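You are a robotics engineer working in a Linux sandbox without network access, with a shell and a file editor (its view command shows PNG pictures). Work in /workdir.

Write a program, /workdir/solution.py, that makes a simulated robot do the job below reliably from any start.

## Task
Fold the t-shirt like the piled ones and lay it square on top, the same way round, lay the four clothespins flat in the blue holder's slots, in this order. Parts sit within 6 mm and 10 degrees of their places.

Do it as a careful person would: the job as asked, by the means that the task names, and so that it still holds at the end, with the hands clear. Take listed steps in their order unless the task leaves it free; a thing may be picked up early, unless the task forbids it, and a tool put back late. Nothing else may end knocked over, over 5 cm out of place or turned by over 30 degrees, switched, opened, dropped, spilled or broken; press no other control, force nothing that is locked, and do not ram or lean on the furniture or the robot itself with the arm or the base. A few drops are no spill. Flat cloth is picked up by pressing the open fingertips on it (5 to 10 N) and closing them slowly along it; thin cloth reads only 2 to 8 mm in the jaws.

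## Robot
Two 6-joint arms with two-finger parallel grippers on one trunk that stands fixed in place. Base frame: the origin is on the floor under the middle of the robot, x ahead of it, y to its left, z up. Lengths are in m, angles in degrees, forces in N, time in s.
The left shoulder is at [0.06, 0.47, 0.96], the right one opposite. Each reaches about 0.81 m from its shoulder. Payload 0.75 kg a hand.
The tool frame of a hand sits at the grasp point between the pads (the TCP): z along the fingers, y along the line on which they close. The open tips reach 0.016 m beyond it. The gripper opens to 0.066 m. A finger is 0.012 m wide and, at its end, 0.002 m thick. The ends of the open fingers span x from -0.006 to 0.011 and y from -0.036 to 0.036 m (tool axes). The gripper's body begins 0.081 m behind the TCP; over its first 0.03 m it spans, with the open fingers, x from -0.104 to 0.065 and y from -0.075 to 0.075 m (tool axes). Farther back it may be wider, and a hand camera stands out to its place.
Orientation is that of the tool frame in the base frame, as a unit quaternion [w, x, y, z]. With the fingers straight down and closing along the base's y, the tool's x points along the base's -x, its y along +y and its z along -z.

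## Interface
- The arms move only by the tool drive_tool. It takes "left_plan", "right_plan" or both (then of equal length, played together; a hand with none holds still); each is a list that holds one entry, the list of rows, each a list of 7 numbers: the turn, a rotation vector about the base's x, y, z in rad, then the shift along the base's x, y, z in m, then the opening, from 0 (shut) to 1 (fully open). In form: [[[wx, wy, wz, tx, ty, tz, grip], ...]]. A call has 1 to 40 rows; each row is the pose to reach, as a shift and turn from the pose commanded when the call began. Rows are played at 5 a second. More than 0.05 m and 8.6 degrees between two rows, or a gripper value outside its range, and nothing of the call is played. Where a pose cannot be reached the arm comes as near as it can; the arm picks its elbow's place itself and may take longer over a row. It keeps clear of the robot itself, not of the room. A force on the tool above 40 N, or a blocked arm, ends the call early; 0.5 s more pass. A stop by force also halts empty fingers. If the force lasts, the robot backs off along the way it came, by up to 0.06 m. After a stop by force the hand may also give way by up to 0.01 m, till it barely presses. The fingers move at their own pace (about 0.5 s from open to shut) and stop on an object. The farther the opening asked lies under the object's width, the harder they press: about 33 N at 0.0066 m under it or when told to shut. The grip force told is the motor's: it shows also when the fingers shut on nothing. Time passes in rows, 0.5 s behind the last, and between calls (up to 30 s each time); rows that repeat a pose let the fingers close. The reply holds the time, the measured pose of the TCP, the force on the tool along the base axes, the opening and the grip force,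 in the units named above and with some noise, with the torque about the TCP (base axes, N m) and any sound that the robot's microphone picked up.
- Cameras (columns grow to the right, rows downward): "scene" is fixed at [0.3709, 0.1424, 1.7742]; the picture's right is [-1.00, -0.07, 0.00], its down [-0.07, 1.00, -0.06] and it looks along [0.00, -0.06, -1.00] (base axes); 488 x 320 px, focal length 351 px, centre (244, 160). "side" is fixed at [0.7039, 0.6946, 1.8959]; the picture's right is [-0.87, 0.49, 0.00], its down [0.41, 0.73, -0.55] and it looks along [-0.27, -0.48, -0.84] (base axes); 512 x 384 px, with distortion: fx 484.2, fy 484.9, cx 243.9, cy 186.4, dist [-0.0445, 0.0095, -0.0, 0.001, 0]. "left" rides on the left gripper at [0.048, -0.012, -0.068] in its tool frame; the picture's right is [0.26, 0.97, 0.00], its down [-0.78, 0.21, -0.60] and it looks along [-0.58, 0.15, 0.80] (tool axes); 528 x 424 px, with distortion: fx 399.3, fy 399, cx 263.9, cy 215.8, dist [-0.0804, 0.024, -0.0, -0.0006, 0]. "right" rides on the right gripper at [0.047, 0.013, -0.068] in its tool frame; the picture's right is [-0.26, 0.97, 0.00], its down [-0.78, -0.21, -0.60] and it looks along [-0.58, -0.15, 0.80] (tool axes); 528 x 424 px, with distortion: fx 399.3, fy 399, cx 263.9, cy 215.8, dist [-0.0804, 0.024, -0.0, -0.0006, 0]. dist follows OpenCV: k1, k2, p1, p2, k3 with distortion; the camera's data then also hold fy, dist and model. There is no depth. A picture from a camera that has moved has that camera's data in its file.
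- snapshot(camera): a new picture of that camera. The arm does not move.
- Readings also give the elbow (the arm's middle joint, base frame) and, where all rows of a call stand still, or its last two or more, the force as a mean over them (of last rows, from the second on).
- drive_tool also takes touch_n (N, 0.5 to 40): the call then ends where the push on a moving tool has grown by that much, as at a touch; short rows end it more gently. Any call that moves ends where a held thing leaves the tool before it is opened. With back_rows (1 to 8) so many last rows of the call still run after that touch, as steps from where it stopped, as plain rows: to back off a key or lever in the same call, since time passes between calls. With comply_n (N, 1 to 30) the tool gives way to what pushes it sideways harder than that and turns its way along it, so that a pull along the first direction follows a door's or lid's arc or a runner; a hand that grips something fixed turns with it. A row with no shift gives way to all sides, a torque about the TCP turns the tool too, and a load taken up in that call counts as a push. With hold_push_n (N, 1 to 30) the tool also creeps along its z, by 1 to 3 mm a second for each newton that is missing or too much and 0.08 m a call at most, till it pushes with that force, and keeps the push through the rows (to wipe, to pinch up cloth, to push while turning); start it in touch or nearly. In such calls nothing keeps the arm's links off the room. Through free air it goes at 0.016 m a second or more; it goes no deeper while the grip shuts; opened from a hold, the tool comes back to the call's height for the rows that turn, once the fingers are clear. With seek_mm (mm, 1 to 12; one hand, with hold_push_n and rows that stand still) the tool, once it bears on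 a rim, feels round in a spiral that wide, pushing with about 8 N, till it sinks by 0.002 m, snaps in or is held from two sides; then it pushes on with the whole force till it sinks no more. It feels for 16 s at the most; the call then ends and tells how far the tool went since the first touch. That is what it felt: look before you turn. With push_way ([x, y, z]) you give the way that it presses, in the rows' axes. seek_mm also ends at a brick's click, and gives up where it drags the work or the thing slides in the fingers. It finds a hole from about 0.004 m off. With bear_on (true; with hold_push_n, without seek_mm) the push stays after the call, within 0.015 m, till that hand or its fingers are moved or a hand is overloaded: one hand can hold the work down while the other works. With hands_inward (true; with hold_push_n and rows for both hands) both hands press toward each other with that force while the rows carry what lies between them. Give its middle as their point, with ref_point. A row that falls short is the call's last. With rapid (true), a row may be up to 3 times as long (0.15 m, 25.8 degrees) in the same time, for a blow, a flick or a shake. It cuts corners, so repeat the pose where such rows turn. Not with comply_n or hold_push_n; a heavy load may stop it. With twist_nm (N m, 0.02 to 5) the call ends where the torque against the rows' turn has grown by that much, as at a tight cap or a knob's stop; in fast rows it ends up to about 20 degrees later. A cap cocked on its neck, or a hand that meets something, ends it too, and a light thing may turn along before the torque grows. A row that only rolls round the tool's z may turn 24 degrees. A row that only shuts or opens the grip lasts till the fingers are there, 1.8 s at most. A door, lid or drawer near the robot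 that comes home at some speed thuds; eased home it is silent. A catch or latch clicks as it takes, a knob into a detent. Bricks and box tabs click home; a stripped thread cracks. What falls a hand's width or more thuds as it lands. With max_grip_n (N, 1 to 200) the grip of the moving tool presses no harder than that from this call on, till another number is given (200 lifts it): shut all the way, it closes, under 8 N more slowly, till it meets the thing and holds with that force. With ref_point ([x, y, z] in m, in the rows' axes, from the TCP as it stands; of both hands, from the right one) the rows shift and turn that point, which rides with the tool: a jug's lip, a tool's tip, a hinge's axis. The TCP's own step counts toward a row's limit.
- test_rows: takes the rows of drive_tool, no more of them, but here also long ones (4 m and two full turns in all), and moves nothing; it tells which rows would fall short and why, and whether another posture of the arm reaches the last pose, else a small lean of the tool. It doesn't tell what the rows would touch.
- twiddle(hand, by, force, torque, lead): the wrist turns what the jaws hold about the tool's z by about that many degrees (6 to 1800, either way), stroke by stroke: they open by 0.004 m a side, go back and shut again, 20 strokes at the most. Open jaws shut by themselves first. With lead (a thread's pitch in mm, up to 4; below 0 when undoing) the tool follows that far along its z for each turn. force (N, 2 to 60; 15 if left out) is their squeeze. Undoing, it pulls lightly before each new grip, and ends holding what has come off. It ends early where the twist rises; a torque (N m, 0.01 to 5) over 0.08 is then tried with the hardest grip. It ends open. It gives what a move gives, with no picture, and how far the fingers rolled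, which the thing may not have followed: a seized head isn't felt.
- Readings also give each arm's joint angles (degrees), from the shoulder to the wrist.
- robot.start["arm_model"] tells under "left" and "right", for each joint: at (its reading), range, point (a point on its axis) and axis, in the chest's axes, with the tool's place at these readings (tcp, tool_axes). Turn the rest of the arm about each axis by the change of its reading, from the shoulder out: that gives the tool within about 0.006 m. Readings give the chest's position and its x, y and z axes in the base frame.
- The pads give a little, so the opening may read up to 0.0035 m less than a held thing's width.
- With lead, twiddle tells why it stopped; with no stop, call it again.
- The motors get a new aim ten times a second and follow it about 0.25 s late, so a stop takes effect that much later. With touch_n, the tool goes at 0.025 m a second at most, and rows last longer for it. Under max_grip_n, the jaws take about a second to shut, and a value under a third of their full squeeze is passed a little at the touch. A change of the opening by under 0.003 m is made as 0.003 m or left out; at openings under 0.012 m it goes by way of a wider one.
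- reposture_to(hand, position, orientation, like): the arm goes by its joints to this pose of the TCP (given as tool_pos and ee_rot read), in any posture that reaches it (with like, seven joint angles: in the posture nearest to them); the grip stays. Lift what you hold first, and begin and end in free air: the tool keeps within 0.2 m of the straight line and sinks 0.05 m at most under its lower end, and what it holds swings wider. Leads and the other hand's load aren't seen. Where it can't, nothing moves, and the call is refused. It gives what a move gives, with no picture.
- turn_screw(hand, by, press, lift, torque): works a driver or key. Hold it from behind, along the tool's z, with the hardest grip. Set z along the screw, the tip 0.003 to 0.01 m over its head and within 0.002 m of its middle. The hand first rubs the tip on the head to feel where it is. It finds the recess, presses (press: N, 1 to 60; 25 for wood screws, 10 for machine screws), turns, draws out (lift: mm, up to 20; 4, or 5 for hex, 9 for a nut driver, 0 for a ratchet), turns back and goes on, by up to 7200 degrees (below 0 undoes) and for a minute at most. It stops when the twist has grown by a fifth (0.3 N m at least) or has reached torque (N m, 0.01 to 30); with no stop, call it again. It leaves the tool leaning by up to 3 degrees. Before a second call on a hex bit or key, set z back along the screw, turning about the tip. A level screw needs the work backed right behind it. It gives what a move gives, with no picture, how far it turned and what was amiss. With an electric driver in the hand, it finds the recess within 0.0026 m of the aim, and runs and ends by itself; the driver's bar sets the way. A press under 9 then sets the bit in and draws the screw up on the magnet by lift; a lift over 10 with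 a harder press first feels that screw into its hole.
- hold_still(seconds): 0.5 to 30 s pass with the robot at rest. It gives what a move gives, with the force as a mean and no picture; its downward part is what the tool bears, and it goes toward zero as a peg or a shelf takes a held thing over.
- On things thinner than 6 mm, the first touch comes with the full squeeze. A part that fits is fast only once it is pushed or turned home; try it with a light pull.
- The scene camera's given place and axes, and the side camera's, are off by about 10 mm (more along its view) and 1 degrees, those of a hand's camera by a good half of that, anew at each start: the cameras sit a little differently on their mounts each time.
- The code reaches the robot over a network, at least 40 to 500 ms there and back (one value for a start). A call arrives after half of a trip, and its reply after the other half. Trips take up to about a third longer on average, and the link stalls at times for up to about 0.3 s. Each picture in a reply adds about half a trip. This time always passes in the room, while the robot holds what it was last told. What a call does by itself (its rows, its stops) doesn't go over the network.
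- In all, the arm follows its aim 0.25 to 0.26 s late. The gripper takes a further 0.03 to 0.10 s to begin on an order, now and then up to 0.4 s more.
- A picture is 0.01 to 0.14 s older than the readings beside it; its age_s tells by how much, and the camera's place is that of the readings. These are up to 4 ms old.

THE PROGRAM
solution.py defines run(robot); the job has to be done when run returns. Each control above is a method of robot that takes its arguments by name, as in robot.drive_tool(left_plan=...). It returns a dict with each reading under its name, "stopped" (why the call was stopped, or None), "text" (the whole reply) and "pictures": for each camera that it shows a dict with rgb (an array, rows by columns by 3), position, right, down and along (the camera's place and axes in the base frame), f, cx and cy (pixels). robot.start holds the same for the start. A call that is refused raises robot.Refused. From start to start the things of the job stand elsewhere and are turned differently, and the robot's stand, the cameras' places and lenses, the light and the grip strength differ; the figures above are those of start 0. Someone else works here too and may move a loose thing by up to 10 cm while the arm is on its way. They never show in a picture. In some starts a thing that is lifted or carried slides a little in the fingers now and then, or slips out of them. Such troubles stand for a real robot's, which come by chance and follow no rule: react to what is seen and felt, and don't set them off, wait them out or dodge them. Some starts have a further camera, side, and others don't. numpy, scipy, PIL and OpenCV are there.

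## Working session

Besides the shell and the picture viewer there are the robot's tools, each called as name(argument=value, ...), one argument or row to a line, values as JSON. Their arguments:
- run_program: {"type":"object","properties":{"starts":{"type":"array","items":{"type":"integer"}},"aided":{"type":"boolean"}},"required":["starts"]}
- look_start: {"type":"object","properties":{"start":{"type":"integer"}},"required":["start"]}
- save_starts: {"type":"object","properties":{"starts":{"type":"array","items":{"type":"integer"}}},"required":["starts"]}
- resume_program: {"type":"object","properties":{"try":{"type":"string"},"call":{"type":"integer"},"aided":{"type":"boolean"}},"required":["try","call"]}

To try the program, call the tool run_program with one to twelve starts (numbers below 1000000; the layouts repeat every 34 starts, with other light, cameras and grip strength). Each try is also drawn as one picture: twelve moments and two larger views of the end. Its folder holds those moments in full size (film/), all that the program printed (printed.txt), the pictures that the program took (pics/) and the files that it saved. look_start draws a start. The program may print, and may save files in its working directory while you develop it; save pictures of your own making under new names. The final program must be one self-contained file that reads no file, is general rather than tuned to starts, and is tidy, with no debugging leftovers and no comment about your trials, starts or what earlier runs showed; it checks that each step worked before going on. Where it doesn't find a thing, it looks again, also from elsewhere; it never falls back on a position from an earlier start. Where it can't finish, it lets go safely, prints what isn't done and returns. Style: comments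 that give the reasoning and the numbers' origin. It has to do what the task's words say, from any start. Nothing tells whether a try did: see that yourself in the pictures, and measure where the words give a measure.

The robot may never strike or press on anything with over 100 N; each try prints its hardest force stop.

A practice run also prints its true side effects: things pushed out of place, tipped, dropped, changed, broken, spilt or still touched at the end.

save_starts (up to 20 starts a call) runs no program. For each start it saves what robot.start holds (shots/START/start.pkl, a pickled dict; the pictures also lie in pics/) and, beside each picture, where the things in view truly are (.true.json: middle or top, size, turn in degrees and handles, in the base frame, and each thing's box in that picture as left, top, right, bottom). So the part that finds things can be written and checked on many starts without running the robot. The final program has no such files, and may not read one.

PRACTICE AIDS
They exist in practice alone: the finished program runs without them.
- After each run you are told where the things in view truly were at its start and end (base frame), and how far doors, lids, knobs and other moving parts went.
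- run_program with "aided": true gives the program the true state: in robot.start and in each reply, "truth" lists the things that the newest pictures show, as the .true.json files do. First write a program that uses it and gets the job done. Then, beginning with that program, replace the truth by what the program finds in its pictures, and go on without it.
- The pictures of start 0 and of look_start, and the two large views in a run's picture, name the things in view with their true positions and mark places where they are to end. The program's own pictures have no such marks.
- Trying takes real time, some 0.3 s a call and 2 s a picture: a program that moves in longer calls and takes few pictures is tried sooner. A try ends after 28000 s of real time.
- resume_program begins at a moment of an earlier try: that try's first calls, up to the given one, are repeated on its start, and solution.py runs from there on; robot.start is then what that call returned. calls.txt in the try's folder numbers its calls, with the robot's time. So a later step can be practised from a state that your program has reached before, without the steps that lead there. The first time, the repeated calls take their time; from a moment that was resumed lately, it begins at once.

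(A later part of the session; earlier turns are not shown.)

```bash
cd /workdir; cat dev/f7_cloth.py
```

```text
# ---------------------------------------------------------------- handling cloth

# A kind of pinch: how wide the jaws come down, how far they tilt so that the outer finger is on the
# table when the inner one is on the cloth, how thick the cloth is, and how far the hand moves in as they
# shut, so that the inner finger does not drag the top layer out.
Pinch = namedtuple("Pinch", "gap tilt thickness sweep")
EDGE_PINCH = Pinch(0.028, 6, 0.003, 0.001)         # the flat shirt's two layers
HEM_PINCH = Pinch(0.032, 8, 0.008, 0.005)          # the hem with a side folded onto it
BUNDLE_PINCH = Pinch(FULL_GAP, 14, 0.018, 0.04)    # the shoulders with sleeves and hem folded onto them
OUTSIDE = 0.008                        # the outer finger comes down this far off the cloth
TRIES = 4

# Where to pinch: a point on an edge, the heading into the cloth, the hand's yaw, the kind of pinch,
# and the hand's lean along the edge.
Grip = namedtuple("Grip", "edge inward yaw kind lean", defaults=[0])


def pressing(force):
    return {"hold_push_n": force, "push_way": [0, 0, -1]}


def holds_cloth(arm):
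    """Empty jaws read under 1 mm, two layers 2 mm and the whole bundle about 8 mm."""
    return 0.001 < arm.gap < 0.016


def pinch_pose(arm, grip):
    """The jaws across an edge. For reach they lean along it, which keeps both fingertips down."""
    spot = grip.edge + unit(grip.inward) * (grip.kind.gap / 2 - OUTSIDE)
    along, R = arm.easy_yaw(spot, grip.yaw), tool_axes(grip.yaw, grip.kind.tilt, grip.inward)
    leans = sorted(range(-40, 41), key=lambda lean: abs(lean - grip.lean))
    return arm.first_reachable([(spot, tipped(lean, along) @ R) for lean in leans])


def hover(arm, grip):
    """Come to a place from which the camera sees the edge just ahead of the fingertips."""
    spot, R = pinch_pose(arm, grip)
    arm.rise(0.07)
    arm.travel(spot - R[:, 2] * 0.1 + UP * 0.02, R, grip.kind.gap / FULL_GAP)
    arm.move([(spot - R[:, 2] * 0.07, R)])


def aimed(arm, grip):
    """A grip moved to where the hovering hand sees the edge. The bundle's edge has no one height to go by."""
    if grip.kind is BUNDLE_PINCH:
        return grip
    seen = arm.look().cloth_edge(grip.edge, grip.inward, max(grip.kind.thickness / 2, RIM))
    return grip if seen is None else grip._replace(edge=seen)


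def pinch(grips):
    """From the hover, pinch up the cloth's edge. True if every hand holds it.

    The hands shut together: one alone would drag the cloth from under the other.
    """
    kind = next(iter(grips.values())).kind
    poses = {arm: pinch_pose(arm, aimed(arm, grip)) for arm, grip in grips.items()}
    for height in (kind.thickness + 0.03, kind.thickness + 0.012, kind.thickness / 3 + 0.006):
        move({arm: [(spot + UP * height, R)] for arm, (spot, R) in poses.items()})
    shares, plans = np.array([0, 0, 0, 0.2, 0.4, 0.6, 0.8, 1, 1]), {}     # three rows to find the table, then shut
    for arm, grip in grips.items():
        way = [(arm.tip + unit(grip.inward) * kind.sweep * share, arm.axes) for share in shares]
        plans[arm] = arm.rows_for(way, arm.grip * (1 - shares))[0]
    shut = play(plans, max_grip_n=200, **pressing(6))
    for arm in grips:
        if not shut or arm.gap > 0.01:
            arm.set_gap(0)
    return all(map(holds_cloth, grips))


def take_hold(grips):
    """Pinch with each arm at its grip. True if all of them hold."""
    for _ in range(TRIES):
        for arm, grip in grips.items():
            hover(arm, grip)
        if pinch(grips):
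            return True
        for arm, grip in grips.items():
            arm.set_gap(grip.kind.gap)
    return False


def carry(arms, stations, pace=0.7):
    """Take held cloth through stations, each a list of the arms' poses. False if it slipped out."""
    for _ in range(TRIES):
        move(dict(zip(arms, zip(*stations))), pace=pace)
        if not all(map(holds_cloth, arms)):
            return False
        if all(np.linalg.norm(arm.tip - tip) < 0.006 for arm, (tip, _) in zip(arms, stations[-1])):
            break
        # The call ended early, or the arms sag: go on from the nearest station.
        at = np.argmin([np.linalg.norm(poses[0][0] - arms[0].tip) for poses in stations])
        stations = stations[min(at + 1, len(stations) - 1):]
    return True


def let_go(arms, gap, opening, leaving):
    """Open the jaws to `gap` while the hands shift by half of that along `opening`, so that one finger stays
    put. Then take the hands through the shifts in `leaving`."""
    move({arm: [arm.reaching(arm.tip + opening * (gap - arm.gap) / 2, arm.axes)] for arm in arms}, gap / FULL_GAP)
    for arm in arms:
        if arm.gap < gap - 0.005:
            arm.set_gap(gap)
    move({arm: [arm.reaching(arm.tip + shift, arm.axes) for shift in leaving] for arm in arms}, pace=0.5)


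def slide(arm, stations, thickness, push=4, step=0.024):
    """Press the open fingertips on the cloth at the first frame and take it through the others.

    The fingers grip the cloth better than the table does, so a light push is enough.
    """
    lean = next((lean for lean in range(41)
                 if all(arm.spare(at.origin, tool_axes(at.yaw, lean)) > 0.02 for at in stations)), 40)
    first, R = stations[0], tool_axes(stations[0].yaw, lean)
    arm.rise(0.1)
    arm.travel(first(0, 0, 0.1), R, 1.0)
    arm.lower(first.origin, R, [thickness + 0.03, thickness])
    arm.send([[0] * 6 + [1]] * 6, **pressing(push))
    offset, way = arm.tip - first.origin, []
    for a, b in zip(stations, stations[1:]):
        steps = int(max(apart(a.origin, b.origin) / step, abs(b.yaw - a.yaw) / 6)) + 1
        way += [(a.origin + (b.origin - a.origin) * share + offset, tool_axes(a.yaw + (b.yaw - a.yaw) * share, lean))
                for share in np.linspace(0, 1, steps + 1)[1:]]
    arm.move(way, **pressing(push))
    arm.rise(0.1)


# ---------------------------------------------------------------- folding the shirt

CREASE = 0.093                         # the side creases lie half the pile's width from the middle line
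HALF_WIDTH, NAPE = 0.166, np.array([0.434, 0.0])
CUFF, CUFF_YAW = np.array([0.296, 0.2325]), 32     # the middle of the left cuff's edge, and that edge's heading
HALF_FOLDED = np.array([*SHIRT[SHIRT[:, 1] < CREASE], (0.424, CREASE), (0.0, CREASE)])
STRIP = mirrored([(0.0, 0.092), (0.424, 0.096), (0.438, 0.067), (0.449, 0.054), (0.436, 0.026), (0.434, 0.0)])
APART_LEAN = 35                        # two hands that work side by side lean apart by this much
SHARES = np.linspace(0, 1, 13)[1:]

# The fold across. The hem hangs in a curve, so with the fingertips this high the nape lies this far ahead
# of them. They end short of the nape by what hangs beyond them and a finger's width.
HEM_LIFT, NAPE_AHEAD, HEM_SHORT = 0.245, 0.262, 0.055

# The flip. The fingers hold the bundle this far from its end and to either side of its middle line. The
# layers shift as it bends; with the fingers ending LAY_BACK short of its hanging length, it lies centred.
BITE, GRIP_V, LAY_BACK = 0.04, 0.07, 0.157
TRIAL, LANDS, GAIN = 10, 0.058, 0.5
LAY_REACH = 0.745                      # from a shoulder to the pile's far corners, with the fingers leaning out
WIPE = (0.025, 0.04, -0.013)
LAY_LOW, LAY_POWER, SPREAD, DEEPER = 0.035, 1.4, 0.009, 0.0


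class Folding:
    """The work on the shirt. It lies face down with its collar far; the piled ones lie face up, collars far.

    So its sides and then its hem are folded onto its back, the bundle is turned round on the table, and
    two hands flip it end over end onto the pile. Only the left arm reaches the flat shirt and only the
    right one the pile's far end, so both are slid to where the next step can reach them, and the pile
    is slid back in the end.
    """

    def __init__(self, left, right, scene):
        self.left, self.right, self.scene = left, right, scene
        self.hands, self.sides = [left, right], {left: 1, right: -1}
        self.home, self.pile_top = scene.pile, PILE_TOP
        # The strip's hem stays about where the shirt's is, on the table, but far enough from the trunk for two hands.
        self.near = max(0.335, min(scene.shirt(0, v)[0] for v in (-HALF_WIDTH, HALF_WIDTH)) - 0.01)
        self.strip_place = Frame(self.near, max(0.155, max(self.home(u, v)[1] for u, v in PILE) + CREASE + 0.02), 0)
        # Turned 13 degrees short of a half turn, the bundle leaves the left wrist room to roll through the flip.
        self.flip_place = self.strip_place.shifted(0.12, 0, 167)

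    def fold_and_lay(self):
        self.fold_side(self.scene.shirt, 1)
        shirt = self.bring_in_right_cuff(self.scene.shirt)
        self.fold_side(shirt, -1)
        bundle = self.turn_round(self.fold_hem(*self.bring_in_strip(shirt)))
        self.slide_pile(self.laying_place(), 0.02)
        self.lay_on_pile(bundle)
        self.check_pile()

    def view(self, spot, distance, yaw, lean=-15):
        self.left.rise(0.1)
        return self.left.view(spot, distance, yaw, lean).without(self.scene.pile, PILE, PILE_TOP)

    def measure(self, what, frame, polygon, height, spots, **how):
        """Fit an outline near a frame to views of some spots in it; if that fails, to views from farther off.

        A fifth of the outline has to fit: a sound fit has twice that even where the pile hides a part.
        """
        middle = (polygon.min(0) + polygon.max(0)) / 2
        for distance, turned, gate in ((0.38, -10, 0.08), (0.46, -40, 0.14)):
            pictures = [self.view(frame(*spot), distance, wrap(frame.yaw, 180) + turned) for spot in spots]
            fitted = fit_outline(pictures, "cloth", frame.shifted(*middle), polygon - middle, [height], gate=gate, **how)
            if fitted.support > 0.4 * np.ptp(polygon, axis=0).sum():
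                return fitted, pictures
        raise Unfinished(f"{what} does not have the outline it should have")

    def fold_side(self, shirt, side):
        """Fold a side of the shirt (1: the left one, -1: the right) onto its back: the hem's corner, then the sleeve."""
        left, cuff = self.left, CUFF * [1, side]
        if not self.fold_corner(shirt, side, 0.02, HALF_WIDTH):
            raise Unfinished("a corner of the hem could not be pinched")
        mark(self, "corner", shirt)
        guess = shirt.shifted(-0.02, -side * 0.005)            # the corner draws the sleeve after it
        picture = self.view(guess(*cuff), 0.22, shirt.yaw + side * CUFF_YAW, 0)
        seen = fit_outline([picture], "cloth", guess.shifted(*cuff), SHIRT - cuff, [RIM], gate=0.045, reach=0.085)
        if not take_hold({left: Grip(seen.origin, seen.yaw + side * (CUFF_YAW - 90), seen.yaw + side * CUFF_YAW, EDGE_PINCH)}):
            raise Unfinished("a cuff could not be pinched")
        # To its mirror image in the crease, less the 0.02 m that are in the jaws; the second sleeve lies on the first.
        end = shirt(cuff[0] + 0.005, side * (2 * CREASE - CUFF[1] + 0.02), 0.022 - 0.004 * side)
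        self.lay_over(end, shirt.yaw + side * (90 - CUFF_YAW), side)
        mark(self, "cuff", shirt)
        self.tuck_side(shirt, side)

    def fold_corner(self, shirt, side, u, v):
        """Take the hem's corner from (u, v) to its mirror image in the crease. False if it could not be pinched."""
        if not take_hold({self.left: Grip(shirt(u, side * v), shirt.yaw - side * 90, shirt.yaw, EDGE_PINCH)}):
            return False
        self.lay_over(shirt(0.02, side * (2 * CREASE - HALF_WIDTH + 0.02), 0.02), shirt.yaw + side * 90, side)
        return True

    def lay_over(self, end, pointing, side):
        """Take the held edge over in an arc and let it go, the fingers pointing along the cloth that trails
        from them. The arc is a quarter as high as it is long: a higher one would drag the lower layer."""
        left = self.left
        start, R, R_end = left.tip, left.axes, tool_axes(pointing - side * 90, 45, pointing)
        way = [(start + (end - start) * (1 - np.cos(a)) / 2 + UP * apart(start, end) / 4 * np.sin(a),
                blend(R, R_end, a / np.pi)) for a in SHARES * np.pi]
        carry([left], [[left.reaching(*pose)] for pose in way], 1.0)       # what slips out, tuck_side finds
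        out = unit(pointing) * -0.025
        let_go([left], 0.015, UP * abs(left.axes[2, 1]), [out + UP * 0.009, out * 1.5 + UP * 0.07])

    def tuck_side(self, shirt, side):
        """Look at a folded side, and fold in the hem's corner or the sleeve again if it lies outside the crease."""
        for _ in range(TRIES):
            pictures = [self.view(shirt(u, side * 0.09), 0.36, shirt.yaw) for u in (0.07, 0.3)]
            corner, sleeve = (shirt.local(p.on_plane(p.rim("cloth"), TABLE + 0.006)) * [1, side] for p in pictures)
            corner = corner[(abs(corner[:, 0] - 0.05) < 0.1) & (abs(corner[:, 1] - CREASE - 0.075) < 0.053)]
            sleeve = sleeve[(abs(sleeve[:, 0] - 0.3) < 0.12) & (abs(sleeve[:, 1] - CREASE - 0.115) < 0.07)]
            mark(self, "tuck", (len(corner), len(sleeve)))
            if len(sleeve) > 40:
                u, v = sleeve[sleeve[:, 1].argmax()]
                if take_hold({self.left: Grip(shirt(u, side * (v - 0.004)), shirt.yaw - side * 90, shirt.yaw, EDGE_PINCH)}):
                    self.lay_over(shirt(u, side * (2 * CREASE - v + 0.02), 0.026), shirt.yaw + side * 90, side)
            elif len(corner) > 20:
                u, v = corner[corner[:, 1].argmax()]
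                self.fold_corner(shirt, side, u + 0.008, v - 0.004)
            else:
                return

    def bring_in_right_cuff(self, shirt):
        """Slide the half-folded shirt left till its right cuff is in reach and clear of the pile."""
        def awkward(frame):
            cuff = frame(CUFF[0], -CUFF[1])
            return self.left.distance(cuff) > 0.665 or signed_distance(self.home.local([cuff]), PILE)[0] < 0.07

        shift = next((shift for shift in np.arange(0, 0.16, 0.01) if not awkward(shirt.shifted(0, shift))), 0.16)
        if shift > 0.015:
            slide(self.left, [shirt.shifted(0.22, 0.06 + v, -90) for v in (0, shift)], 0.012)
            shirt = shirt.shifted(0, shift)
        fitted, _ = self.measure("the half-folded shirt", shirt, HALF_FOLDED, RIM, [(0.07, -0.07), (0.28, -0.1)])
        return fitted.shifted(*-(HALF_FOLDED.min(0) + HALF_FOLDED.max(0)) / 2)

    def strip_ends(self, strip):
        """Frames at the hem and at the nape of the folded strip, which may be bent."""
        whole, pictures = self.measure("the shirt with its sides folded in", strip, STRIP, 0.007, [(0.05, 0), (0.3, 0)])
        strip = whole.shifted(-STRIP[:, 0].max() / 2, 0)
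        return [fit_outline(pictures, "cloth", strip.shifted(*end), STRIP - end, [0.007], gate=0.04, reach=0.17,
                            stretch=(0, stretch)) for end, stretch in ((np.zeros(2), 0.15), (NAPE, 0.05))]

    def bring_in_strip(self, strip):
        """Walk the strip to where both hands reach its hem. Returns the frames of its ends.

        Pressed at its middle it would kink. Pressed 0.12 m from an end, it swings about a point
        0.07 m from the other end, with a third of the bending. So its ends are swung in turn.
        """
        place = self.strip_place
        for _ in range(2 * TRIES):
            steps = np.ceil(abs(place.local(strip(0.22, 0))[1]) / 0.12)
            goal = between(strip, place, 1 / max(steps, 1))
            pivot = strip(0.37, 0)
            swung = frame_at(pivot, strip.yaw + wrap(heading_of(pivot - goal(0.1, 0)) - strip.yaw)).shifted(-0.37, 0)
            slide(self.left, [at.shifted(0.12, 0, -90) for at in (strip, swung)], 0.012, 6)
            slide(self.left, [at.shifted(0.31, 0, -45) for at in (swung, goal)], 0.014, 6)
            hem, nape = self.strip_ends(goal)
            strip = frame_at(hem.origin, heading_of(nape.origin - hem.origin))
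            if abs(place.local(strip(0.22, 0))[1]) < 0.025 and apart(hem.origin, place.origin) < 0.03:
                break
        return hem, nape

    def grip_end(self, end, half, kind, spread):
        """Pinch an end of the cloth, `half` to either side of its middle.

        Returns where across it each hand is to carry it: `spread` farther out, which keeps the end taut.
        """
        if not take_hold({arm: Grip(end(0, side * half), end.yaw, end.yaw - side * 90, kind, APART_LEAN)
                          for arm, side in self.sides.items()}):
            raise Unfinished("it could not be pinched with both hands")
        return {arm: end.local(arm.tip)[1] + side * spread for arm, side in self.sides.items()}

    def carry_end(self, held, stations):
        """Take a held end through stations of a frame, a distance along it and a height."""
        poses = [[arm.reaching(frame(u, held[arm], height), tool_axes(frame.yaw - side * 90, APART_LEAN))
                  for arm, side in self.sides.items()] for frame, u, height in stations]
        if not carry(self.hands, poses):
            raise Unfinished("it slipped out of the fingers")

    def let_down(self, held, ramp):
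        """Take hanging cloth to the top of a ramp of stations, let its swing die away, and go down the ramp."""
        self.carry_end(held, ramp[:1])
        self.left.reading.update(self.left.robot.hold_still(seconds=1.5))
        for part in (ramp[1:7], ramp[7:]):
            self.carry_end(held, part)

    def wipe_off(self, frame, gap, length, rise):
        """Let a held end go by stroking on along a frame, which lays the cloth beyond the fingers flat."""
        let_go(self.hands, gap, frame.u, [frame.u * length + UP * rise, frame.u * (length + 0.005) + UP * 0.07])

    def fold_hem(self, hem, nape):
        """Fold the hem up to the collar. Returns about where the bundle then lies."""
        half = -hem.outline[0, 1] - 0.015                      # a finger's width in from the corners
        held = self.grip_end(hem, half, HEM_PINCH, 0.003)
        strip = top = frame_at(hem.origin, heading_of(nape.origin - hem.origin))
        # Lifting the hem draws the collar in, which brings it within the right arm's reach.
        while top.origin[0] > max(0.29, self.near - 0.06) and self.right.distance(top(0.22, -half)) > 0.72:
            top = top.shifted(-0.005, 0)
        self.carry_end(held, [(between(strip, top, share), 0, 0.012 + (HEM_LIFT - 0.012) * share) for share in SHARES])
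        mark(self, "top", top)
        # Between a straight line and a circle's arc, the cloth neither buckles nor drags its lower half.
        ramp = [((NAPE_AHEAD - HEM_SHORT) * share, 0.035 + (HEM_LIFT - 0.035) * (1 - share ** 1.4)) for share in SHARES]
        self.carry_end(held, [(top, *at) for at in ramp[:6]])
        # The collar end swings as it is drawn in. Half way over, each hand sees the opposite shoulder.
        nape = fit_outline([arm.look() for arm in self.hands], "cloth", top.shifted(NAPE_AHEAD, 0), STRIP - NAPE,
                           [0.007], gate=0.05, reach=0.14)
        goal = nape.shifted(-NAPE_AHEAD, 0) if nape.support > 0.12 else top
        self.carry_end(held, [(between(top, goal, min(k / 4, 1)), *at) for k, at in enumerate(ramp[6:], 1)])
        mark(self, "down", goal)
        self.wipe_off(goal, 0.02, 0.03, -0.008)
        self.right.park()
        return goal.shifted(0.16, 0)

    def measure_bundle(self, bundle):
        spots = [(-0.04 * np.sign(np.cos(np.radians(bundle.yaw))), 0)]
        return self.measure("the folded shirt", bundle, PILE, 0.012, spots, stretch=(0.1, 0.1))[0]

    def turn_round(self, bundle):
        """Turn the bundle on the table till its open end faces the robot. Returns its frame."""
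        goal, bundle = self.flip_place, self.measure_bundle(bundle)
        for _ in range(TRIES):
            swing = wrap(goal.yaw - bundle.yaw - 90) + 90
            if abs(swing) < 12 and apart(bundle.origin, goal.origin) < 0.025:
                break
            start = frame_at(bundle.origin, -45 - swing / 2)
            swing *= 1.05                                      # the cloth slips by about this much under the fingers
            way = [start, frame_at(goal.origin, start.yaw + swing)]
            if abs(swing) > 45:        # its corners swing wide: keep them from the table's edge and from the pins
                way[1:1] = [frame_at(goal.origin + [0.02, 0.06, 0], start.yaw + swing * share) for share in (0.05, 0.95)]
            slide(self.left, way, 0.02, 8)
            bundle = self.measure_bundle(goal)
        self.left.park()
        return bundle

    def laying_place(self):
        """The place nearest the pile's own where both hands reach its far end, clear of the holder and the bundle."""
        home = self.home
        places = home.grid(0.26, 0.01).reshape(-1, 3)
        cost = np.linalg.norm(places - home.origin, axis=1)
        for arm, side in self.sides.items():
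            grips = places + home(PILE[:, 0].max() - BITE, side * 0.07) - home.origin
            cost += 10 * np.maximum(np.linalg.norm((grips - SHOULDER[arm.side])[:, :2], axis=1) - LAY_REACH, 0)
        for frame, polygon in ((self.scene.holder, HOLDER), (self.flip_place, PILE)):
            cost += 10 * np.maximum(0.02 - signed_distance(places[:, :2], touching(home, frame, polygon)), 0)
        return frame_at(places[cost.argmin()], home.yaw)

    def measure_pile(self):
        return self.scene.measure_pile(self.pile_top - PILE_TOP + PILE_RIM)

    def slide_pile(self, goal, within):
        """Slide the pile to a place by a press on its top, as near its middle as the arm reaches. True if it is there.

        Pressed hard and drawn slowly, its shirts stay together. It trails the fingers by about 0.01 m.
        """
        right, pile = self.right, self.measure_pile()
        for _ in range(TRIES):
            if apart(goal.origin, pile.origin) < within:
                break
            ends = pile.origin, goal.origin + unit(heading_of(goal.origin - pile.origin)) * 0.01
            yaw, beyond = right.away(np.mean(ends, 0)), max(*map(right.distance, ends), 0.72) - 0.72
            slide(right, [frame_at(end, yaw).shifted(-beyond, 0) for end in ends], self.pile_top, 20, 0.01)
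            self.scene.pile = frame_at(goal.origin, pile.yaw)
            pile = self.measure_pile()
        return apart(goal.origin, pile.origin) < within

    def lay_on_pile(self, bundle):
        """Take the bundle by its shoulders, hang it, and lay it face up on the pile."""
        self.right.park()
        picture = self.view(bundle(0.075, 0), 0.34, wrap(bundle.yaw, 180) - 10)
        nape = fit_outline([picture], "cloth", bundle.shifted(0.1, 0), STRIP - NAPE, [0.007], gate=0.04, reach=0.13,
                           stretch=(0, 0.05))
        shoulders, pile = nape.shifted(0, 0, 180), self.scene.pile
        drop = shoulders.local(bundle(bundle.outline[:, 0].min(), 0))[0] - BITE - DEEPER        # what hangs below the fingers
        mark(self, "length", drop + BITE)
        held = self.grip_end(shoulders.shifted(DEEPER, 0), GRIP_V, BUNDLE_PINCH, SPREAD)
        run = drop + 0.01

        def ramp(start, floor):
            return [(start, run * share, floor + LAY_LOW + (drop - LAY_LOW) * (1 - share ** LAY_POWER)) for share in [0, *SHARES]]

        # How it hangs depends on what each hand has caught. So it is first let down on the bare table, where that shows.
        trial = shoulders.shifted(0.04, 0)
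        self.carry_end(held, [(shoulders, 0.05 + 0.04 * share, 0.025 + 0.235 * share) for share in SHARES])
        self.let_down(held, ramp(trial, 0)[:TRIAL])
        fold = fit_outline([arm.look() for arm in self.hands], "cloth", trial.shifted(LANDS, 0), STRIP, [0.015],
                           gate=0.04, reach=0.11, stretch=(0, 0.05))
        mark(self, "trial", trial)
        ahead, aside = trial.local(fold.origin) - [LANDS, 0] if fold.support > 0.1 else (0, 0)
        touch = pile.shifted(drop - LAY_BACK - GAIN * np.clip(ahead, -0.015, 0.015), 0, np.degrees(aside / 0.15)).shifted(-run, 0)
        self.carry_end(held, ramp(trial, 0)[:TRIAL - 1][::-1] + [(between(trial, touch, share), 0, 0.26) for share in SHARES[2::3]])
        mark(self, "hung", pile)
        self.let_down(held, ramp(touch, PILE_TOP))
        mark(self, "laid", pile)
        self.wipe_off(pile, *WIPE)
        self.pile_top = PILE_TOP + 0.018
        for arm in self.hands:
            arm.rise(0.16)

    def check_pile(self):
        """Nothing of the laid shirt may show more than 0.025 m outside the pile's outline, at whatever height it lies."""
        pile = self.scene.pile
        self.left.park()
        picture = self.right.view(pile(-0.02, 0, self.pile_top), 0.36, pile.yaw, -22)
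        rim = picture.rim("cloth")
        outside = np.min([signed_distance(pile.local(picture.on_plane(rim, TABLE + height)), PILE)
                          for height in (0.01, PILE_TOP, self.pile_top + 0.01)], 0)
        mark(self, "out", np.sort(np.r_[np.zeros(40), outside])[-40])
        if (outside > 0.025).sum() > 40:
            raise Unfinished("a part of it lies beside the pile")

    def return_pile(self):
        """A thing is in its place within 0.05 m; the rest of that is for the measurement."""
        if apart(self.scene.pile.origin, self.home.origin) > 0.03 and not self.slide_pile(self.home, 0.03):
            raise Unfinished("it did not follow the fingers")

    def work_areas(self):
        """Convex polygons that the cloth and the pile will sweep."""
        strip = [self.strip_place(u, v) for u in (-0.06, 0.46) for v in (-0.125, 0.2)]
        bundle = [self.flip_place(u, v) for u in (-0.12, 0.12) for v in (-0.11, 0.11)]
        way = [frame(u, v) for frame in (self.laying_place(), self.home) for u in (-0.135, 0.11) for v in (-0.1, 0.1)]
        return [hull(strip), hull(bundle), hull(way)]


def touching(pile, frame, polygon):
    """The polygon of places for the pile's middle at which it would touch another thing."""
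    return hull([frame(*a) - pile(*b) + pile.origin for a in polygon for b in PILE])
```

```bash
cd /workdir; python3 ev.py 035 E0 1 0 26 10 5 27 13 15 21 22 23 4; for s in 1 0 26 10 5 27 13 15 21 22 23 4; do echo -n "$s: "; grep -B3 ">> Ytrial" runs/035_start$s/log.txt | grep fit | tail -1 | cut -c1-200; done; cat ev.py | head -60
```

```text
     1 near L( -96  110) R(-105  -80) far L( 109   54) R(  79  -95) neck(  74    3) hem   74 | seen far  107 left  113 right  -97 | top  79 len 208
     0 near L(-101   91) R(-109  -92) far L( 112   64) R(  72 -115) neck(  82  -15) hem   93 | seen far  120 left   95 right -112 | top  77 len 225
    26 near L(-101   99) R( -98  -91) far L( 111   81) R( 107  -89) neck(  91    6) hem   93 | seen far  124 left  101 right -103 | top  78 len 223
    10 near L(-106   98) R(-100  -92) far L( 114  100) R( 107  -72) neck(  72   14) hem   94 | seen far  119 left  103 right  -98 | top  78 len 222
     5 near L( -90  106) R( -96  -81) far L( 122   68) R( 104  -73) neck(  87   -0) hem   82 | seen far  117 left  104 right  -93 | top  80 len 210
    27 near L(-106   97) R( -98  -92) far L( 107   88) R( 100  -83) neck(  76   -5) hem   90 | seen far  109 left  107 right  -95 | top  80 len 211
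    13 near L(-112  108) R(-121  -81) far L(  90   91) R(  81  -79) neck(  69   -2) hem   72 | seen far   94 left  113 right  -88 | top  76 len 211
    15 near L( -93  107) R(-105  -83) far L( 112   86) R( 101  -97) neck(  88    2) hem   94 | seen far  118 left  113 right  -95 | top  81 len 216
    21 near L(-106  104) R(-106  -86) far L( 108   79) R(  86  -94) neck(  60  -25) hem   84 | seen far  110 left  107 right  -92 | top  83 len 216
    22 near L(-107  111) R(-107  -90) far L(  92   94) R(  68  -97) neck(  74    4) hem   67 | seen far   99 left  117 right  -98 | top  80 len 206
    23 near L(-107   96) R(-108  -95) far L( 111   93) R( 100  -88) neck(  65   -4) hem   93 | seen far  116 left   99 right  -98 | top  76 len 223
     4 near L(-113   94) R( -98  -94) far L( 102   79) R(  88  -90) neck(  69   -3) hem   80 | seen far  102 left  101 right  -95 | top  79 len 208
  mean near L(-103  102) R(-104  -88) far L( 107   81) R(  91  -89) neck(  76   -2) hem   85 | seen far  111 left  106 right  -97 | top  79
    sd near L(   7    6) R(   7    5) far L(   9   13) R(  13   11) neck(   9   10) hem    9 | seen far    9 left    6 right    6 | top   2
1:   fit (-10.3, -3.6, 4.2) [449. 212.] 0.21 [0.447 0.152] 352.1
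0:   fit (-32.0, -9.4, 2.0) [449. 199.] 0.06 [0.425 0.181] 343.9
26:   fit (-17.0, -0.4, 2.1) [449. 219.] 0.08 [0.437 0.17 ] 352.4
10:   fit (-21.5, 0.7, 3.7) [449. 210.] 0.15 [0.431 0.164] 356.8
5:   fit (-13.8, -0.6, 3.7) [449. 214.] 0.18 [0.437 0.17 ] 349.6
27:   fit (-20.6, -0.1, 3.8) [449. 206.] 0.2 [0.438 0.165] 347.5
13:   fit (-27.9, -11.9, -4.1) [449. 192.] 0.06 [0.427 0.153] 343.7
15:   fit (-21.7, 0.0, -2.1) [449. 216.] 0.18 [0.434 0.166] 346.2
21:   fit (-10.0, 2.4, 2.4) [449. 216.] 0.09 [0.448 0.17 ] 351.3
22:   fit (-27.4, -1.3, 4.4) [449. 208.] 0.06 [0.473 0.158] 347.4
23:   fit (-21.7, 2.2, -1.0) [449. 209.] 0.16 [0.437 0.176] 348.0
4:   fit (-28.0, -0.1, 1.9) [449. 208.] 0.18 [0.424 0.166] 351.9
"""ev.py run tag starts: true corners of the laid shirt in the true pile's frame, and the extent of the orange in the picture"""
exec(open('off.py').read())
run,tag=sys.argv[1:3]; rows=[]
for s in sys.argv[3:]:
    f=f'runs/{run}_start{s}/{tag}.pkl'
    if not os.path.exists(f): print(s,'none'); continue
    D=pickle.load(open(f,'rb')); p=Picture(D['pic']); p.truth=D['truth'] or []
    sh=things(p,'orange t-shirt')[0]; pl=sorted(things(p,'folded orange t-shirt'),key=lambda t:-t['centre'][2])
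    if not pl: print(s,'no pile'); continue
    F=Frame(*pl[0]['centre'][:2],wrap(pl[0]['yaw']+90))
    c=np.array([F.local(np.array(q)) for q in sh['corners']])*1000
    near=c[np.argsort(c[:,0])[:2]]; far=c[np.argsort(c[:,0])[2:]]
    near=near[np.argsort(-near[:,1])]; far=far[np.argsort(-far[:,1])]
    rim=F.local(p.on_plane(p.rim('cloth'),TABLE+0.052))*1000; rim=rim[(abs(rim)<170).all(1)]
    neck=F.local(np.array(sh['neck']))*1000; hem=np.mean([F.local(np.array(q))[0] for q in sh['own_corners'][:2]])*1000
    row=[*near.ravel(),*far.ravel(),*neck,hem,rim[:,0].max(),rim[:,1].max(),rim[:,1].min(),(sh['top_z']-TABLE)*1000]; rows.append(row)
    fmt='near L(%4.0f %4.0f) R(%4.0f %4.0f) far L(%4.0f %4.0f) R(%4.0f %4.0f) neck(%4.0f %4.0f) hem %4.0f | seen far %4.0f left %4.0f right %4.0f | top %3.0f'
    print('%6s'%s,fmt%tuple(row),'len %3.0f'%(rim[:,0].max()-near[:,0].mean()))
print('  mean',fmt%tuple(np.mean(rows,0))); print('    sd',fmt%tuple(np.std(rows,0)))
```

```bash
cd /workdir; PILE=1 H=0.19 W=0.16 RES=0.001 Z=0.05 C=6 python3 rect.py 035 E0 1 0 26 10 5 27 13 15 21 22 23 4
```

```text
(no output)
```

View /workdir/pics/a.png

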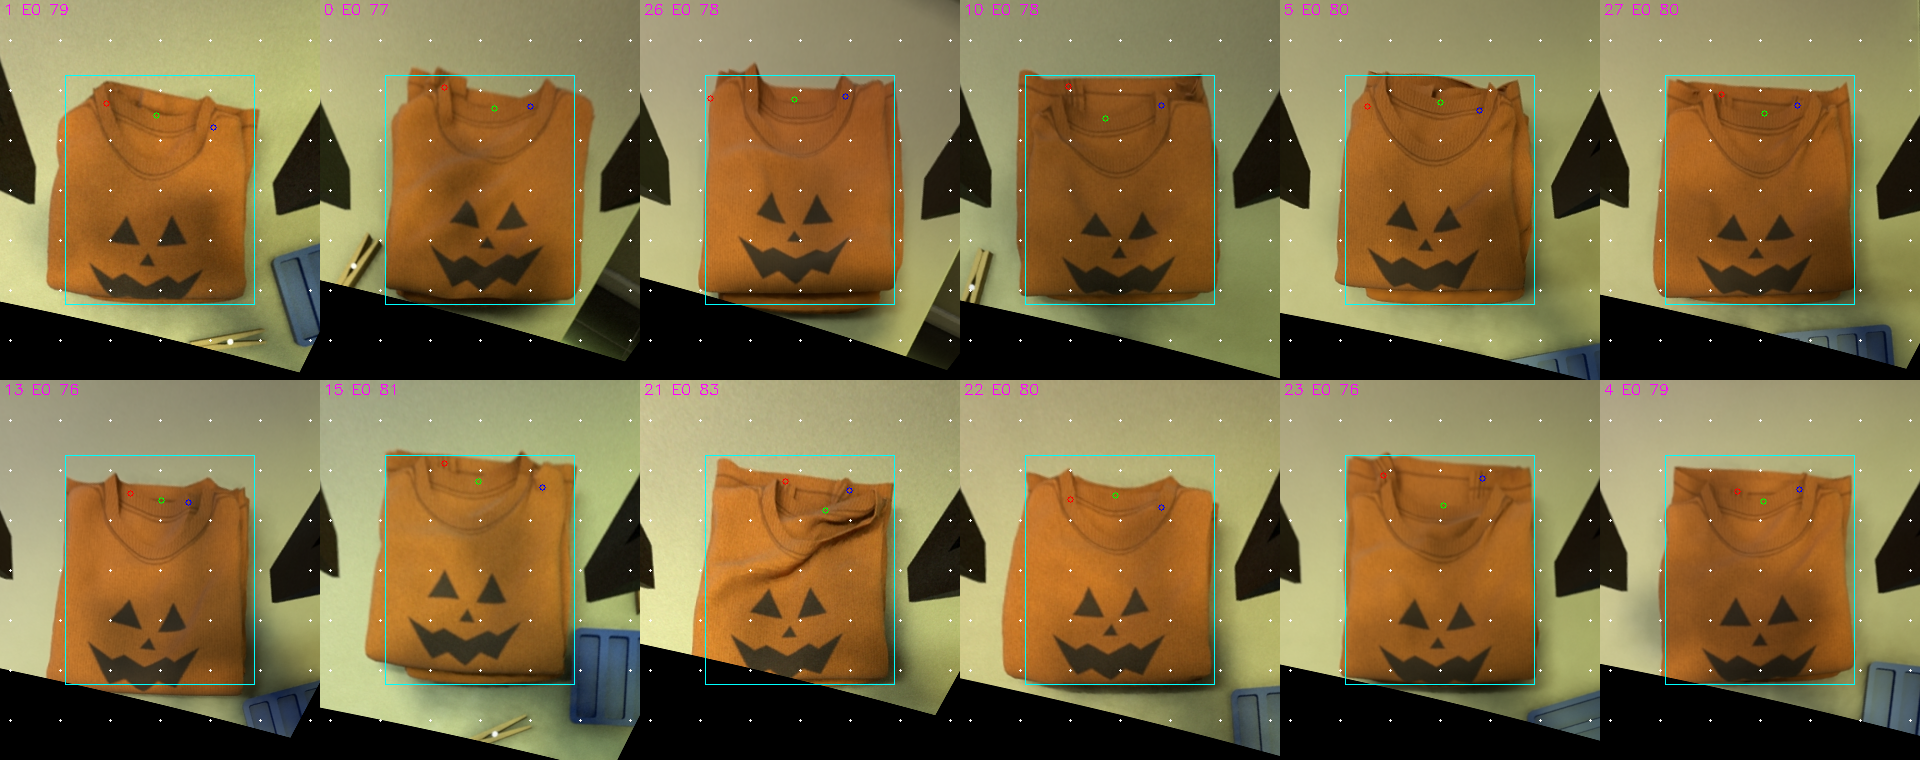

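```bash
cd /workdir; cat dev/hooks.py | head -120; ls runs/035_start1 | head -80; grep -n "Y" runs/035_start1/log.txt | cut -c1-220 | head -30
```

```text
JOB = {}; PINS = True
def staged(cls, name, tag):
    f = getattr(cls, name)
    def g(self, *a):
        stage(tag if isinstance(tag, str) else tag(*a)); JOB[cls.__name__] = self; return f(self, *a)
    setattr(cls, name, g)
for n, t in dict(fold_side=lambda s, side: 'L' if side > 0 else 'R', bring_in_right_cuff='D', bring_in_strip='W', fold_hem='H', turn_round='T', lay_on_pile='Y').items(): staged(Folding, n, t)
_sp = Folding.slide_pile
def slide_pile(self, *a):
    if STAGE[0] == 'T': stage('M')
    return _sp(self, *a)
Folding.slide_pile = slide_pile
staged(Scene, '__init__', 'S'); staged(Pins, 'clear_away', 'K'); staged(Pins, 'fill_holder', 'P')
def true_piles():
    return [tf(t).shifted(0, 0, 90) for t in sorted(thing('folded orange t-shirt'), key=lambda t: -t['centre'][2])]
def beauty(job, tag):
    R, P = job.right, job.scene.pile; stage(tag)
    R.view(P(-0.02, 0, 0.06), 0.36, P.yaw, -22); T = true_piles()
    if T: T = Frame(*T[0].origin[:2], wrap(T[0].yaw, 180)); report(T, tag); log('  centre', err(frame_at(thing('orange t-shirt')[0]['centre'], 0), T)[:2], 'pile', err(T, job.home), 'believed', err(P, T), 'lower', [err(t, T, 180) for t in true_piles()[1:]])
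    if tag in 'EF': R.view(P(0, 0, 0.06), 0.27, P.yaw + 75, 45); R.rise(0.2)
_ret = Folding.return_pile
def return_pile(self):
    beauty(self, 'E')
    stage('B')
    try: _ret(self)
    finally: beauty(self, 'F')
Folding.return_pile = return_pile
def mark(job, tag, F):
    robot = job.right.robot
    if tag == 'holder':
        F, empty, astray = F; HT = thing('blue holder')
        if HT: HT = tf(HT[0]); log('holder', err(F, HT, 180), len(empty), [err(p, HT.shifted(0, 0, 90), 180) for p in astray], 'true', [(*err(tf(t), HT.shifted(0, 0, 90), 180), round((t['centre'][2] - TABLE) * 1000), t['tilt']) for t in thing('clothespin') if apart(t['centre'], HT.origin) < 0.08])
    elif tag == 'tuck': log('  tuck', F)
    elif tag in ('length', 'beyond', 'skew', 'out'): log('  ', tag, round(F * 1000))
    elif tag == 'pile': log('pile', err(F, job.home), [err(t, F, 180) for t in true_piles()])
    elif isinstance(job, Folding):
        name = STAGE[0] + tag; fixed(robot, 'side', name)
        if not thing('orange t-shirt'): fixed(robot, 'scene', name + 's')
        report(F, name)
        if tag not in ('corner', 'cuff'): show(job.left, tag, F); show(job.right, tag, F)
_pinch = pinch
def pinch(grips):
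    ok = _pinch(grips)
    for arm, grip in grips.items(): show(arm, f'pinch {ok}', frame_at(grip.edge, grip.inward))
    return ok
_edge = Picture.cloth_edge
def cloth_edge(self, near, inward, h):
    e = _edge(self, near, inward, h); log('  edge', None if e is None else round(1000 * frame_at(near, inward).local(e)[0], 1)); return e
Picture.cloth_edge = cloth_edge
_fit = fit_outline
def fit_outline(ps, kind, frame, polygon, *a, **k):
    f = _fit(ps, kind, frame, polygon, *a, **k)
    if kind == 'cloth': log('  fit', err(f, frame), (np.ptp(f.outline, axis=0) * 1000).round(), round(f.support, 2), f.origin[:2].round(3), round(f.yaw, 1))
    return f
fit_outline.__defaults__ = None
_pick = Pins.pick
def pick(self, arm, pin, *a):
    m = _pick(self, arm, pin, *a); log('pick', arm.side, pin.origin[:2].round(3), m and (round(m[0] * 1000, 1), round(m[1])), arm.gap); return m
Pins.pick = pick
Pins.fill_holder = (lambda f: lambda self: PINS and f(self))(Pins.fill_holder)
_run = run
@guarded
def run(robot):
    globals().update(VARIANTS.get(start_id(robot), {})); log(VARIANTS.get(start_id(robot))); stage('C'); _run(robot)
B0.pkl
B1.pkl
B2.pkl
B3.pkl
C0.pkl
C1.pkl
C10.pkl
C2.pkl
C3.pkl
C4.pkl
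C5.pkl
C6.pkl
C7.pkl
C8.pkl
C9.pkl
D0.pkl
D1.pkl
E0.pkl
E1.pkl
F0.pkl
F1.pkl
H0.pkl
H1.pkl
H2.pkl
H3.pkl
Hdown.pkl
Htop.pkl
K0.pkl
K1.pkl
K2.pkl
K3.pkl
L0.pkl
L1.pkl
L2.pkl
L3.pkl
L4.pkl
Lcorner.pkl
Lcuff.pkl
M0.pkl
M1.pkl
M2.pkl
M3.pkl
R0.pkl
R1.pkl
R2.pkl
R3.pkl
R4.pkl
Rcorner.pkl
Rcuff.pkl
S0.pkl
S1.pkl
S2.pkl
S3.pkl
S4.pkl
S5.pkl
T0.pkl
T1.pkl
W0.pkl
W1.pkl
W2.pkl
W3.pkl
Y0.pkl
Y1.pkl
Y2.pkl
Y3.pkl
Yhung.pkl
Ylaid.pkl
Ytrial.pkl
calls.txt
film
film.png
joints.pkl
log.txt
pics
printed.txt
solution.py
108:== Y
109:  pic Y0 left
114:  pic Y1 left
115:  pic Y2 right
117:>> Ytrial [(133, 69, 101), (140, -63, 96), (138, 63, 30), (145, -28, 32), (131, 3, 77)] 0.17 119
120:>> Yhung [(-166, 72, 279), (-162, -57, 273), (-158, 65, 203), (-148, -23, 199), (-170, 7, 254)] 0.1 296
123:>> Ylaid [(14, 66, 97), (22, -61, 87), (-7, 60, 57), (-19, -23, 58), (11, 1, 74)] 0.2 115
127:  pic Y3 right
```

```bash
cd /workdir; cat show.py; cat hung.py; cat laid.py
```

```text
"""show.py run tag[,tag..] [starts..]: rectified views around the shirt"""
from scipy.spatial.transform import Rotation as Rot
import sys,glob,pickle,os,numpy as np,cv2
exec(open('dev/cam.py').read())
from mont import mont
run,tags=sys.argv[1],sys.argv[2].split(',')
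dirs=[f'runs/{run}_start{s}' for s in sys.argv[3:]] or sorted(glob.glob(f'runs/{run}_*'))
res=float(os.environ.get('RES',0.0015)); W=float(os.environ.get('W',0.29)); L=float(os.environ.get('L',0.27)); Z=float(os.environ.get('Z',0.745))
ims=[]
for d in dirs:
  for tag in tags:
    f=f'{d}/{tag}.pkl'
    if not os.path.exists(f): ims.append(np.zeros((10,10,3),np.uint8)); continue
    D=pickle.load(open(f,'rb'))
    if os.environ.get('RAW'):
        im=cv2.resize(D['pic']['rgb'],None,fx=float(os.environ['RAW']),fy=float(os.environ['RAW']),interpolation=cv2.INTER_AREA)
    else:
        sh=[t for t in D['truth'] or [] if t['name']=='orange t-shirt']
        c=sh[0]['centre'] if sh else D.get('at',[0.53,0.28])
        im=ortho(D['pic'],Z,(c[0]-L,c[0]+L),(c[1]-W,c[1]+W),res)
    cv2.putText(im,d.split('start')[1]+' '+tag,(3,14),0,0.5,(255,0,255),1); ims.append(im)
mont(ims,int(os.environ.get('C',4)),'pics/a.png')
exec(open('off.py').read())
import re
rows=[]
for d in sys.argv[1:]:
    if not os.path.exists(d+'/E0.pkl'): continue
    def T(tag): return pickle.load(open(f'{d}/{tag}.pkl','rb'))['truth'] or []
    def sh(tag): return [t for t in T(tag) if t['name']=='orange t-shirt']
    pl=sorted([t for t in T('E0') if t['name']=='folded orange t-shirt'],key=lambda t:-t['centre'][2])
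    if not sh('Yhung') or not pl or not sh('Y0'): continue
    F=Frame(*pl[0]['centre'][:2],wrap(pl[0]['yaw']+90))
    def quad(tag,F,by):
        C=np.array(sh(tag)[0]['corners']); c=np.c_[F.local(C),C[:,2]-TABLE]*1000
        o=np.argsort(c[:,by]); a,b=c[o[:2]],c[o[2:]]
        return a[np.argsort(-a[:,1])],b[np.argsort(-b[:,1])]
    near,far=quad('E0',F,0); bot,top=quad('Yhung',F,2)
    L=open(d+'/log.txt').read(); Y=L.split('== Y')[1]
    m=re.search(r'\[([-\d. ]+)\] ([-\d.]+)\n',Y); S=Frame(*map(float,m.group(1).split()),float(m.group(2))+180)
    shd,fold=quad('Y0',S,0)
    tips=[np.array(x.split(),float) for x in re.findall(r'(?:pinch True|hung) t=\S+ . tip=\[([^\]]*)\]',Y)[-4:]]
    gaps=[float(x)*1000 for x in re.findall(r'pinch True.*gap=([\d.]+)',Y)[-2:]]
    length=int(re.search(r'length (\d+)',Y).group(1))
    row=[length,*shd[:,0],*fold[:,0],tips[0][0],tips[1][0],*gaps,*bot[:,2],*bot[:,0],*bot[:,1],tips[2][0],tips[3][0],*near[:,0],*near[:,1],*far[:,0]]; rows.append(row)
    fmt='len %3.0f sh(%3.0f %3.0f) fold(%3.0f %3.0f) pin(%2.0f %2.0f) gap(%4.1f %4.1f) botz(%3.0f %3.0f) botu(%4.0f %4.0f) botv(%3.0f %4.0f) hands(%4.0f %4.0f) | near u(%4.0f %4.0f) v(%3.0f %4.0f) far(%3.0f %3.0f)'
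    print('%12s'%d[5:],fmt%tuple(row))
print('%12s'%'mean',fmt%tuple(np.mean(rows,0))); print('%12s'%'sd',fmt%tuple(np.std(rows,0))); np.save('/tmp/hung.npy',rows)
exec(open('off.py').read())
import re
rows=[]
for d in sys.argv[1:]:
    if not os.path.exists(d+'/E0.pkl'): continue
    def T(tag): return pickle.load(open(f'{d}/{tag}.pkl','rb'))['truth'] or []
    def sh(tag): return [t for t in T(tag) if t['name']=='orange t-shirt']
    def pile(tag):
        pl=sorted([t for t in T(tag) if t['name']=='folded orange t-shirt'],key=lambda t:-t['centre'][2]); return pl and Frame(*pl[0]['centre'][:2],wrap(pl[0]['yaw']+90))
    F=pile('E0'); M=pile(os.path.basename(sorted(glob.glob(d+'/M[0-9].pkl'))[-1])[:-4])
    def near(tag):
        if not sh(tag): return np.zeros(4)
        c=F.local(np.array(sh(tag)[0]['corners']))*1000; a=c[np.argsort(c[:,0])[:2]]; return a[np.argsort(-a[:,1])].T.ravel()
    def cen(tag): return F.local(np.array(sh(tag)[0]['centre']))*1000 if sh(tag) else np.zeros(2)
    print(d[5:],'pile moved',err(F,M),'hung c',cen('Yhung').round(),'laid',near('Ylaid').round(),cen('Ylaid').round(),'E',near('E0').round(),cen('E0').round())
```

```bash
cd /workdir; C=6 RAW=0.6 python3 show.py 035 Y1,Y2,Ytrial 1 0 26 13 21 22 5 4; python3 hung.py runs/035_*; for s in 1 0 26 10 5 27 13 15 21 22 23 4; do echo -n "$s: "; grep ">> Ytrial" runs/035_start$s/log.txt | cut -c1-200; done
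```

```text
  035_start0 len 219 sh(  6   7) fold(196 211) pin(65 57) gap( 7.8  7.7) botz(113 112) botu(-181 -121) botv(106  -68) hands(-169 -168) | near u(-101 -109) v( 91  -92) far(112  72)
  035_start1 len 216 sh( 11   8) fold(195 199) pin(65 61) gap( 7.7  8.1) botz(120 142) botu(-175 -132) botv(107  105) hands(-159 -163) | near u( -96 -105) v(110  -80) far(109  79)
 035_start10 len 217 sh(  7   7) fold(202 210) pin(68 62) gap( 8.6  7.6) botz(132 142) botu(-167 -123) botv(-102 -108) hands(-157 -158) | near u(-106 -100) v( 98  -92) far(114 107)
 035_start13 len 220 sh( 10   5) fold(204 211) pin(70 62) gap( 8.0  7.7) botz(107 104) botu(-185 -178) botv(101  -87) hands(-168 -167) | near u(-112 -121) v(108  -81) far( 90  81)
 035_start15 len 222 sh( 11   9) fold(206 214) pin(68 61) gap( 7.8  8.6) botz(119 166) botu(-163 -121) botv(103  102) hands(-158 -160) | near u( -93 -105) v(107  -83) far(112 101)
 035_start21 len 219 sh( 10   9) fold(203 198) pin(63 56) gap( 8.1  7.9) botz(116 117) botu(-190 -181) botv( 96  -85) hands(-168 -165) | near u(-106 -106) v(104  -86) far(108  86)
 035_start22 len 225 sh(  9   8) fold(209 190) pin(60 51) gap( 8.4  7.4) botz(105 117) botu(-177 -186) botv(113  -88) hands(-165 -167) | near u(-107 -107) v(111  -90) far( 92  68)
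 035_start23 len 211 sh(  8   9) fold(201 200) pin(60 53) gap( 7.2  8.3) botz(187 129) botu(-121 -115) botv( 87  -93) hands(-158 -158) | near u(-107 -108) v( 96  -95) far(111 100)
 035_start26 len 221 sh( 11   8) fold(211 220) pin(68 63) gap( 7.9  8.8) botz(114 122) botu(-175 -133) botv(-98  -99) hands(-168 -168) | near u(-101  -98) v( 99  -91) far(111 107)
 035_start27 len 216 sh(  3   7) fold(202 209) pin(66 61) gap( 7.8  8.4) botz(105 114) botu(-131 -160) botv(-98  -99) hands(-155 -160) | near u(-106  -98) v( 97  -92) far(107 100)
  035_start4 len 219 sh(  9  17) fold(207 209) pin(58 53) gap( 6.2  7.6) botz(105 111) botu(-180 -111) botv( 89  -90) hands(-158 -159) | near u(-113  -98) v( 94  -94) far(102  88)
  035_start5 len 224 sh(  5   8) fold(203 221) pin(71 59) gap( 8.3  7.9) botz(156 135) botu(-119 -118) botv( 96  -86) hands(-155 -162) | near u( -90  -96) v(106  -81) far(122 104)
        mean len 219 sh(  8   8) fold(203 208) pin(65 58) gap( 7.8  8.0) botz(123 126) botu(-164 -140) botv( 50  -58) hands(-161 -163) | near u(-103 -104) v(102  -88) far(107  91)
          sd len   4 sh(  2   3) fold(  5   9) pin( 4  4) gap( 0.6  0.4) botz( 24  17) botu(  24   27) botv( 87   73) hands(   5    4) | near u(   7    7) v(  6    5) far(  9  13)
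1: >> Ytrial [(133, 69, 101), (140, -63, 96), (138, 63, 30), (145, -28, 32), (131, 3, 77)] 0.17 119
0: >> Ytrial [(125, 68, 79), (145, -45, 93), (124, 50, 45), (140, -44, 36), (130, 2, 77)] 0.18 110
26: >> Ytrial [(144, 98, 96), (139, -51, 103), (130, 58, 32), (155, -47, 28), (134, 0, 75)] 0.17 114
10: >> Ytrial [(132, 63, 84), (134, -56, 87), (122, 41, 29), (130, -34, 15), (129, 2, 73)] 0.18 115
5: >> Ytrial [(143, 76, 97), (153, -52, 87), (129, 71, 34), (154, -43, 26), (137, 1, 80)] 0.16 113
27: >> Ytrial [(126, 50, 73), (127, -59, 83), (125, 54, 27), (131, -32, 18), (128, -2, 70)] 0.17 113
13: >> Ytrial [(134, 37, 102), (137, -38, 97), (122, 66, 34), (139, -49, 30), (133, 5, 79)] 0.17 109
15: >> Ytrial [(122, 41, 91), (139, -73, 90), (136, 56, 38), (122, -38, 16), (133, -2, 76)] 0.17 113
21: >> Ytrial [(119, 33, 92), (142, -62, 97), (136, 53, 40), (154, -43, 38), (133, -3, 71)] 0.16 115
22: >> Ytrial [(149, 47, 92), (156, -47, 93), (140, 40, 33), (142, -13, 24), (138, 0, 81)] 0.19 109
23: >> Ytrial [(135, 67, 86), (129, -57, 80), (130, 47, 33), (130, -52, 18), (126, -3, 73)] 0.16 109
4: >> Ytrial [(130, 36, 95), (126, -50, 95), (116, 54, 35), (127, -43, 25), (131, 4, 75)] 0.17 109
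```

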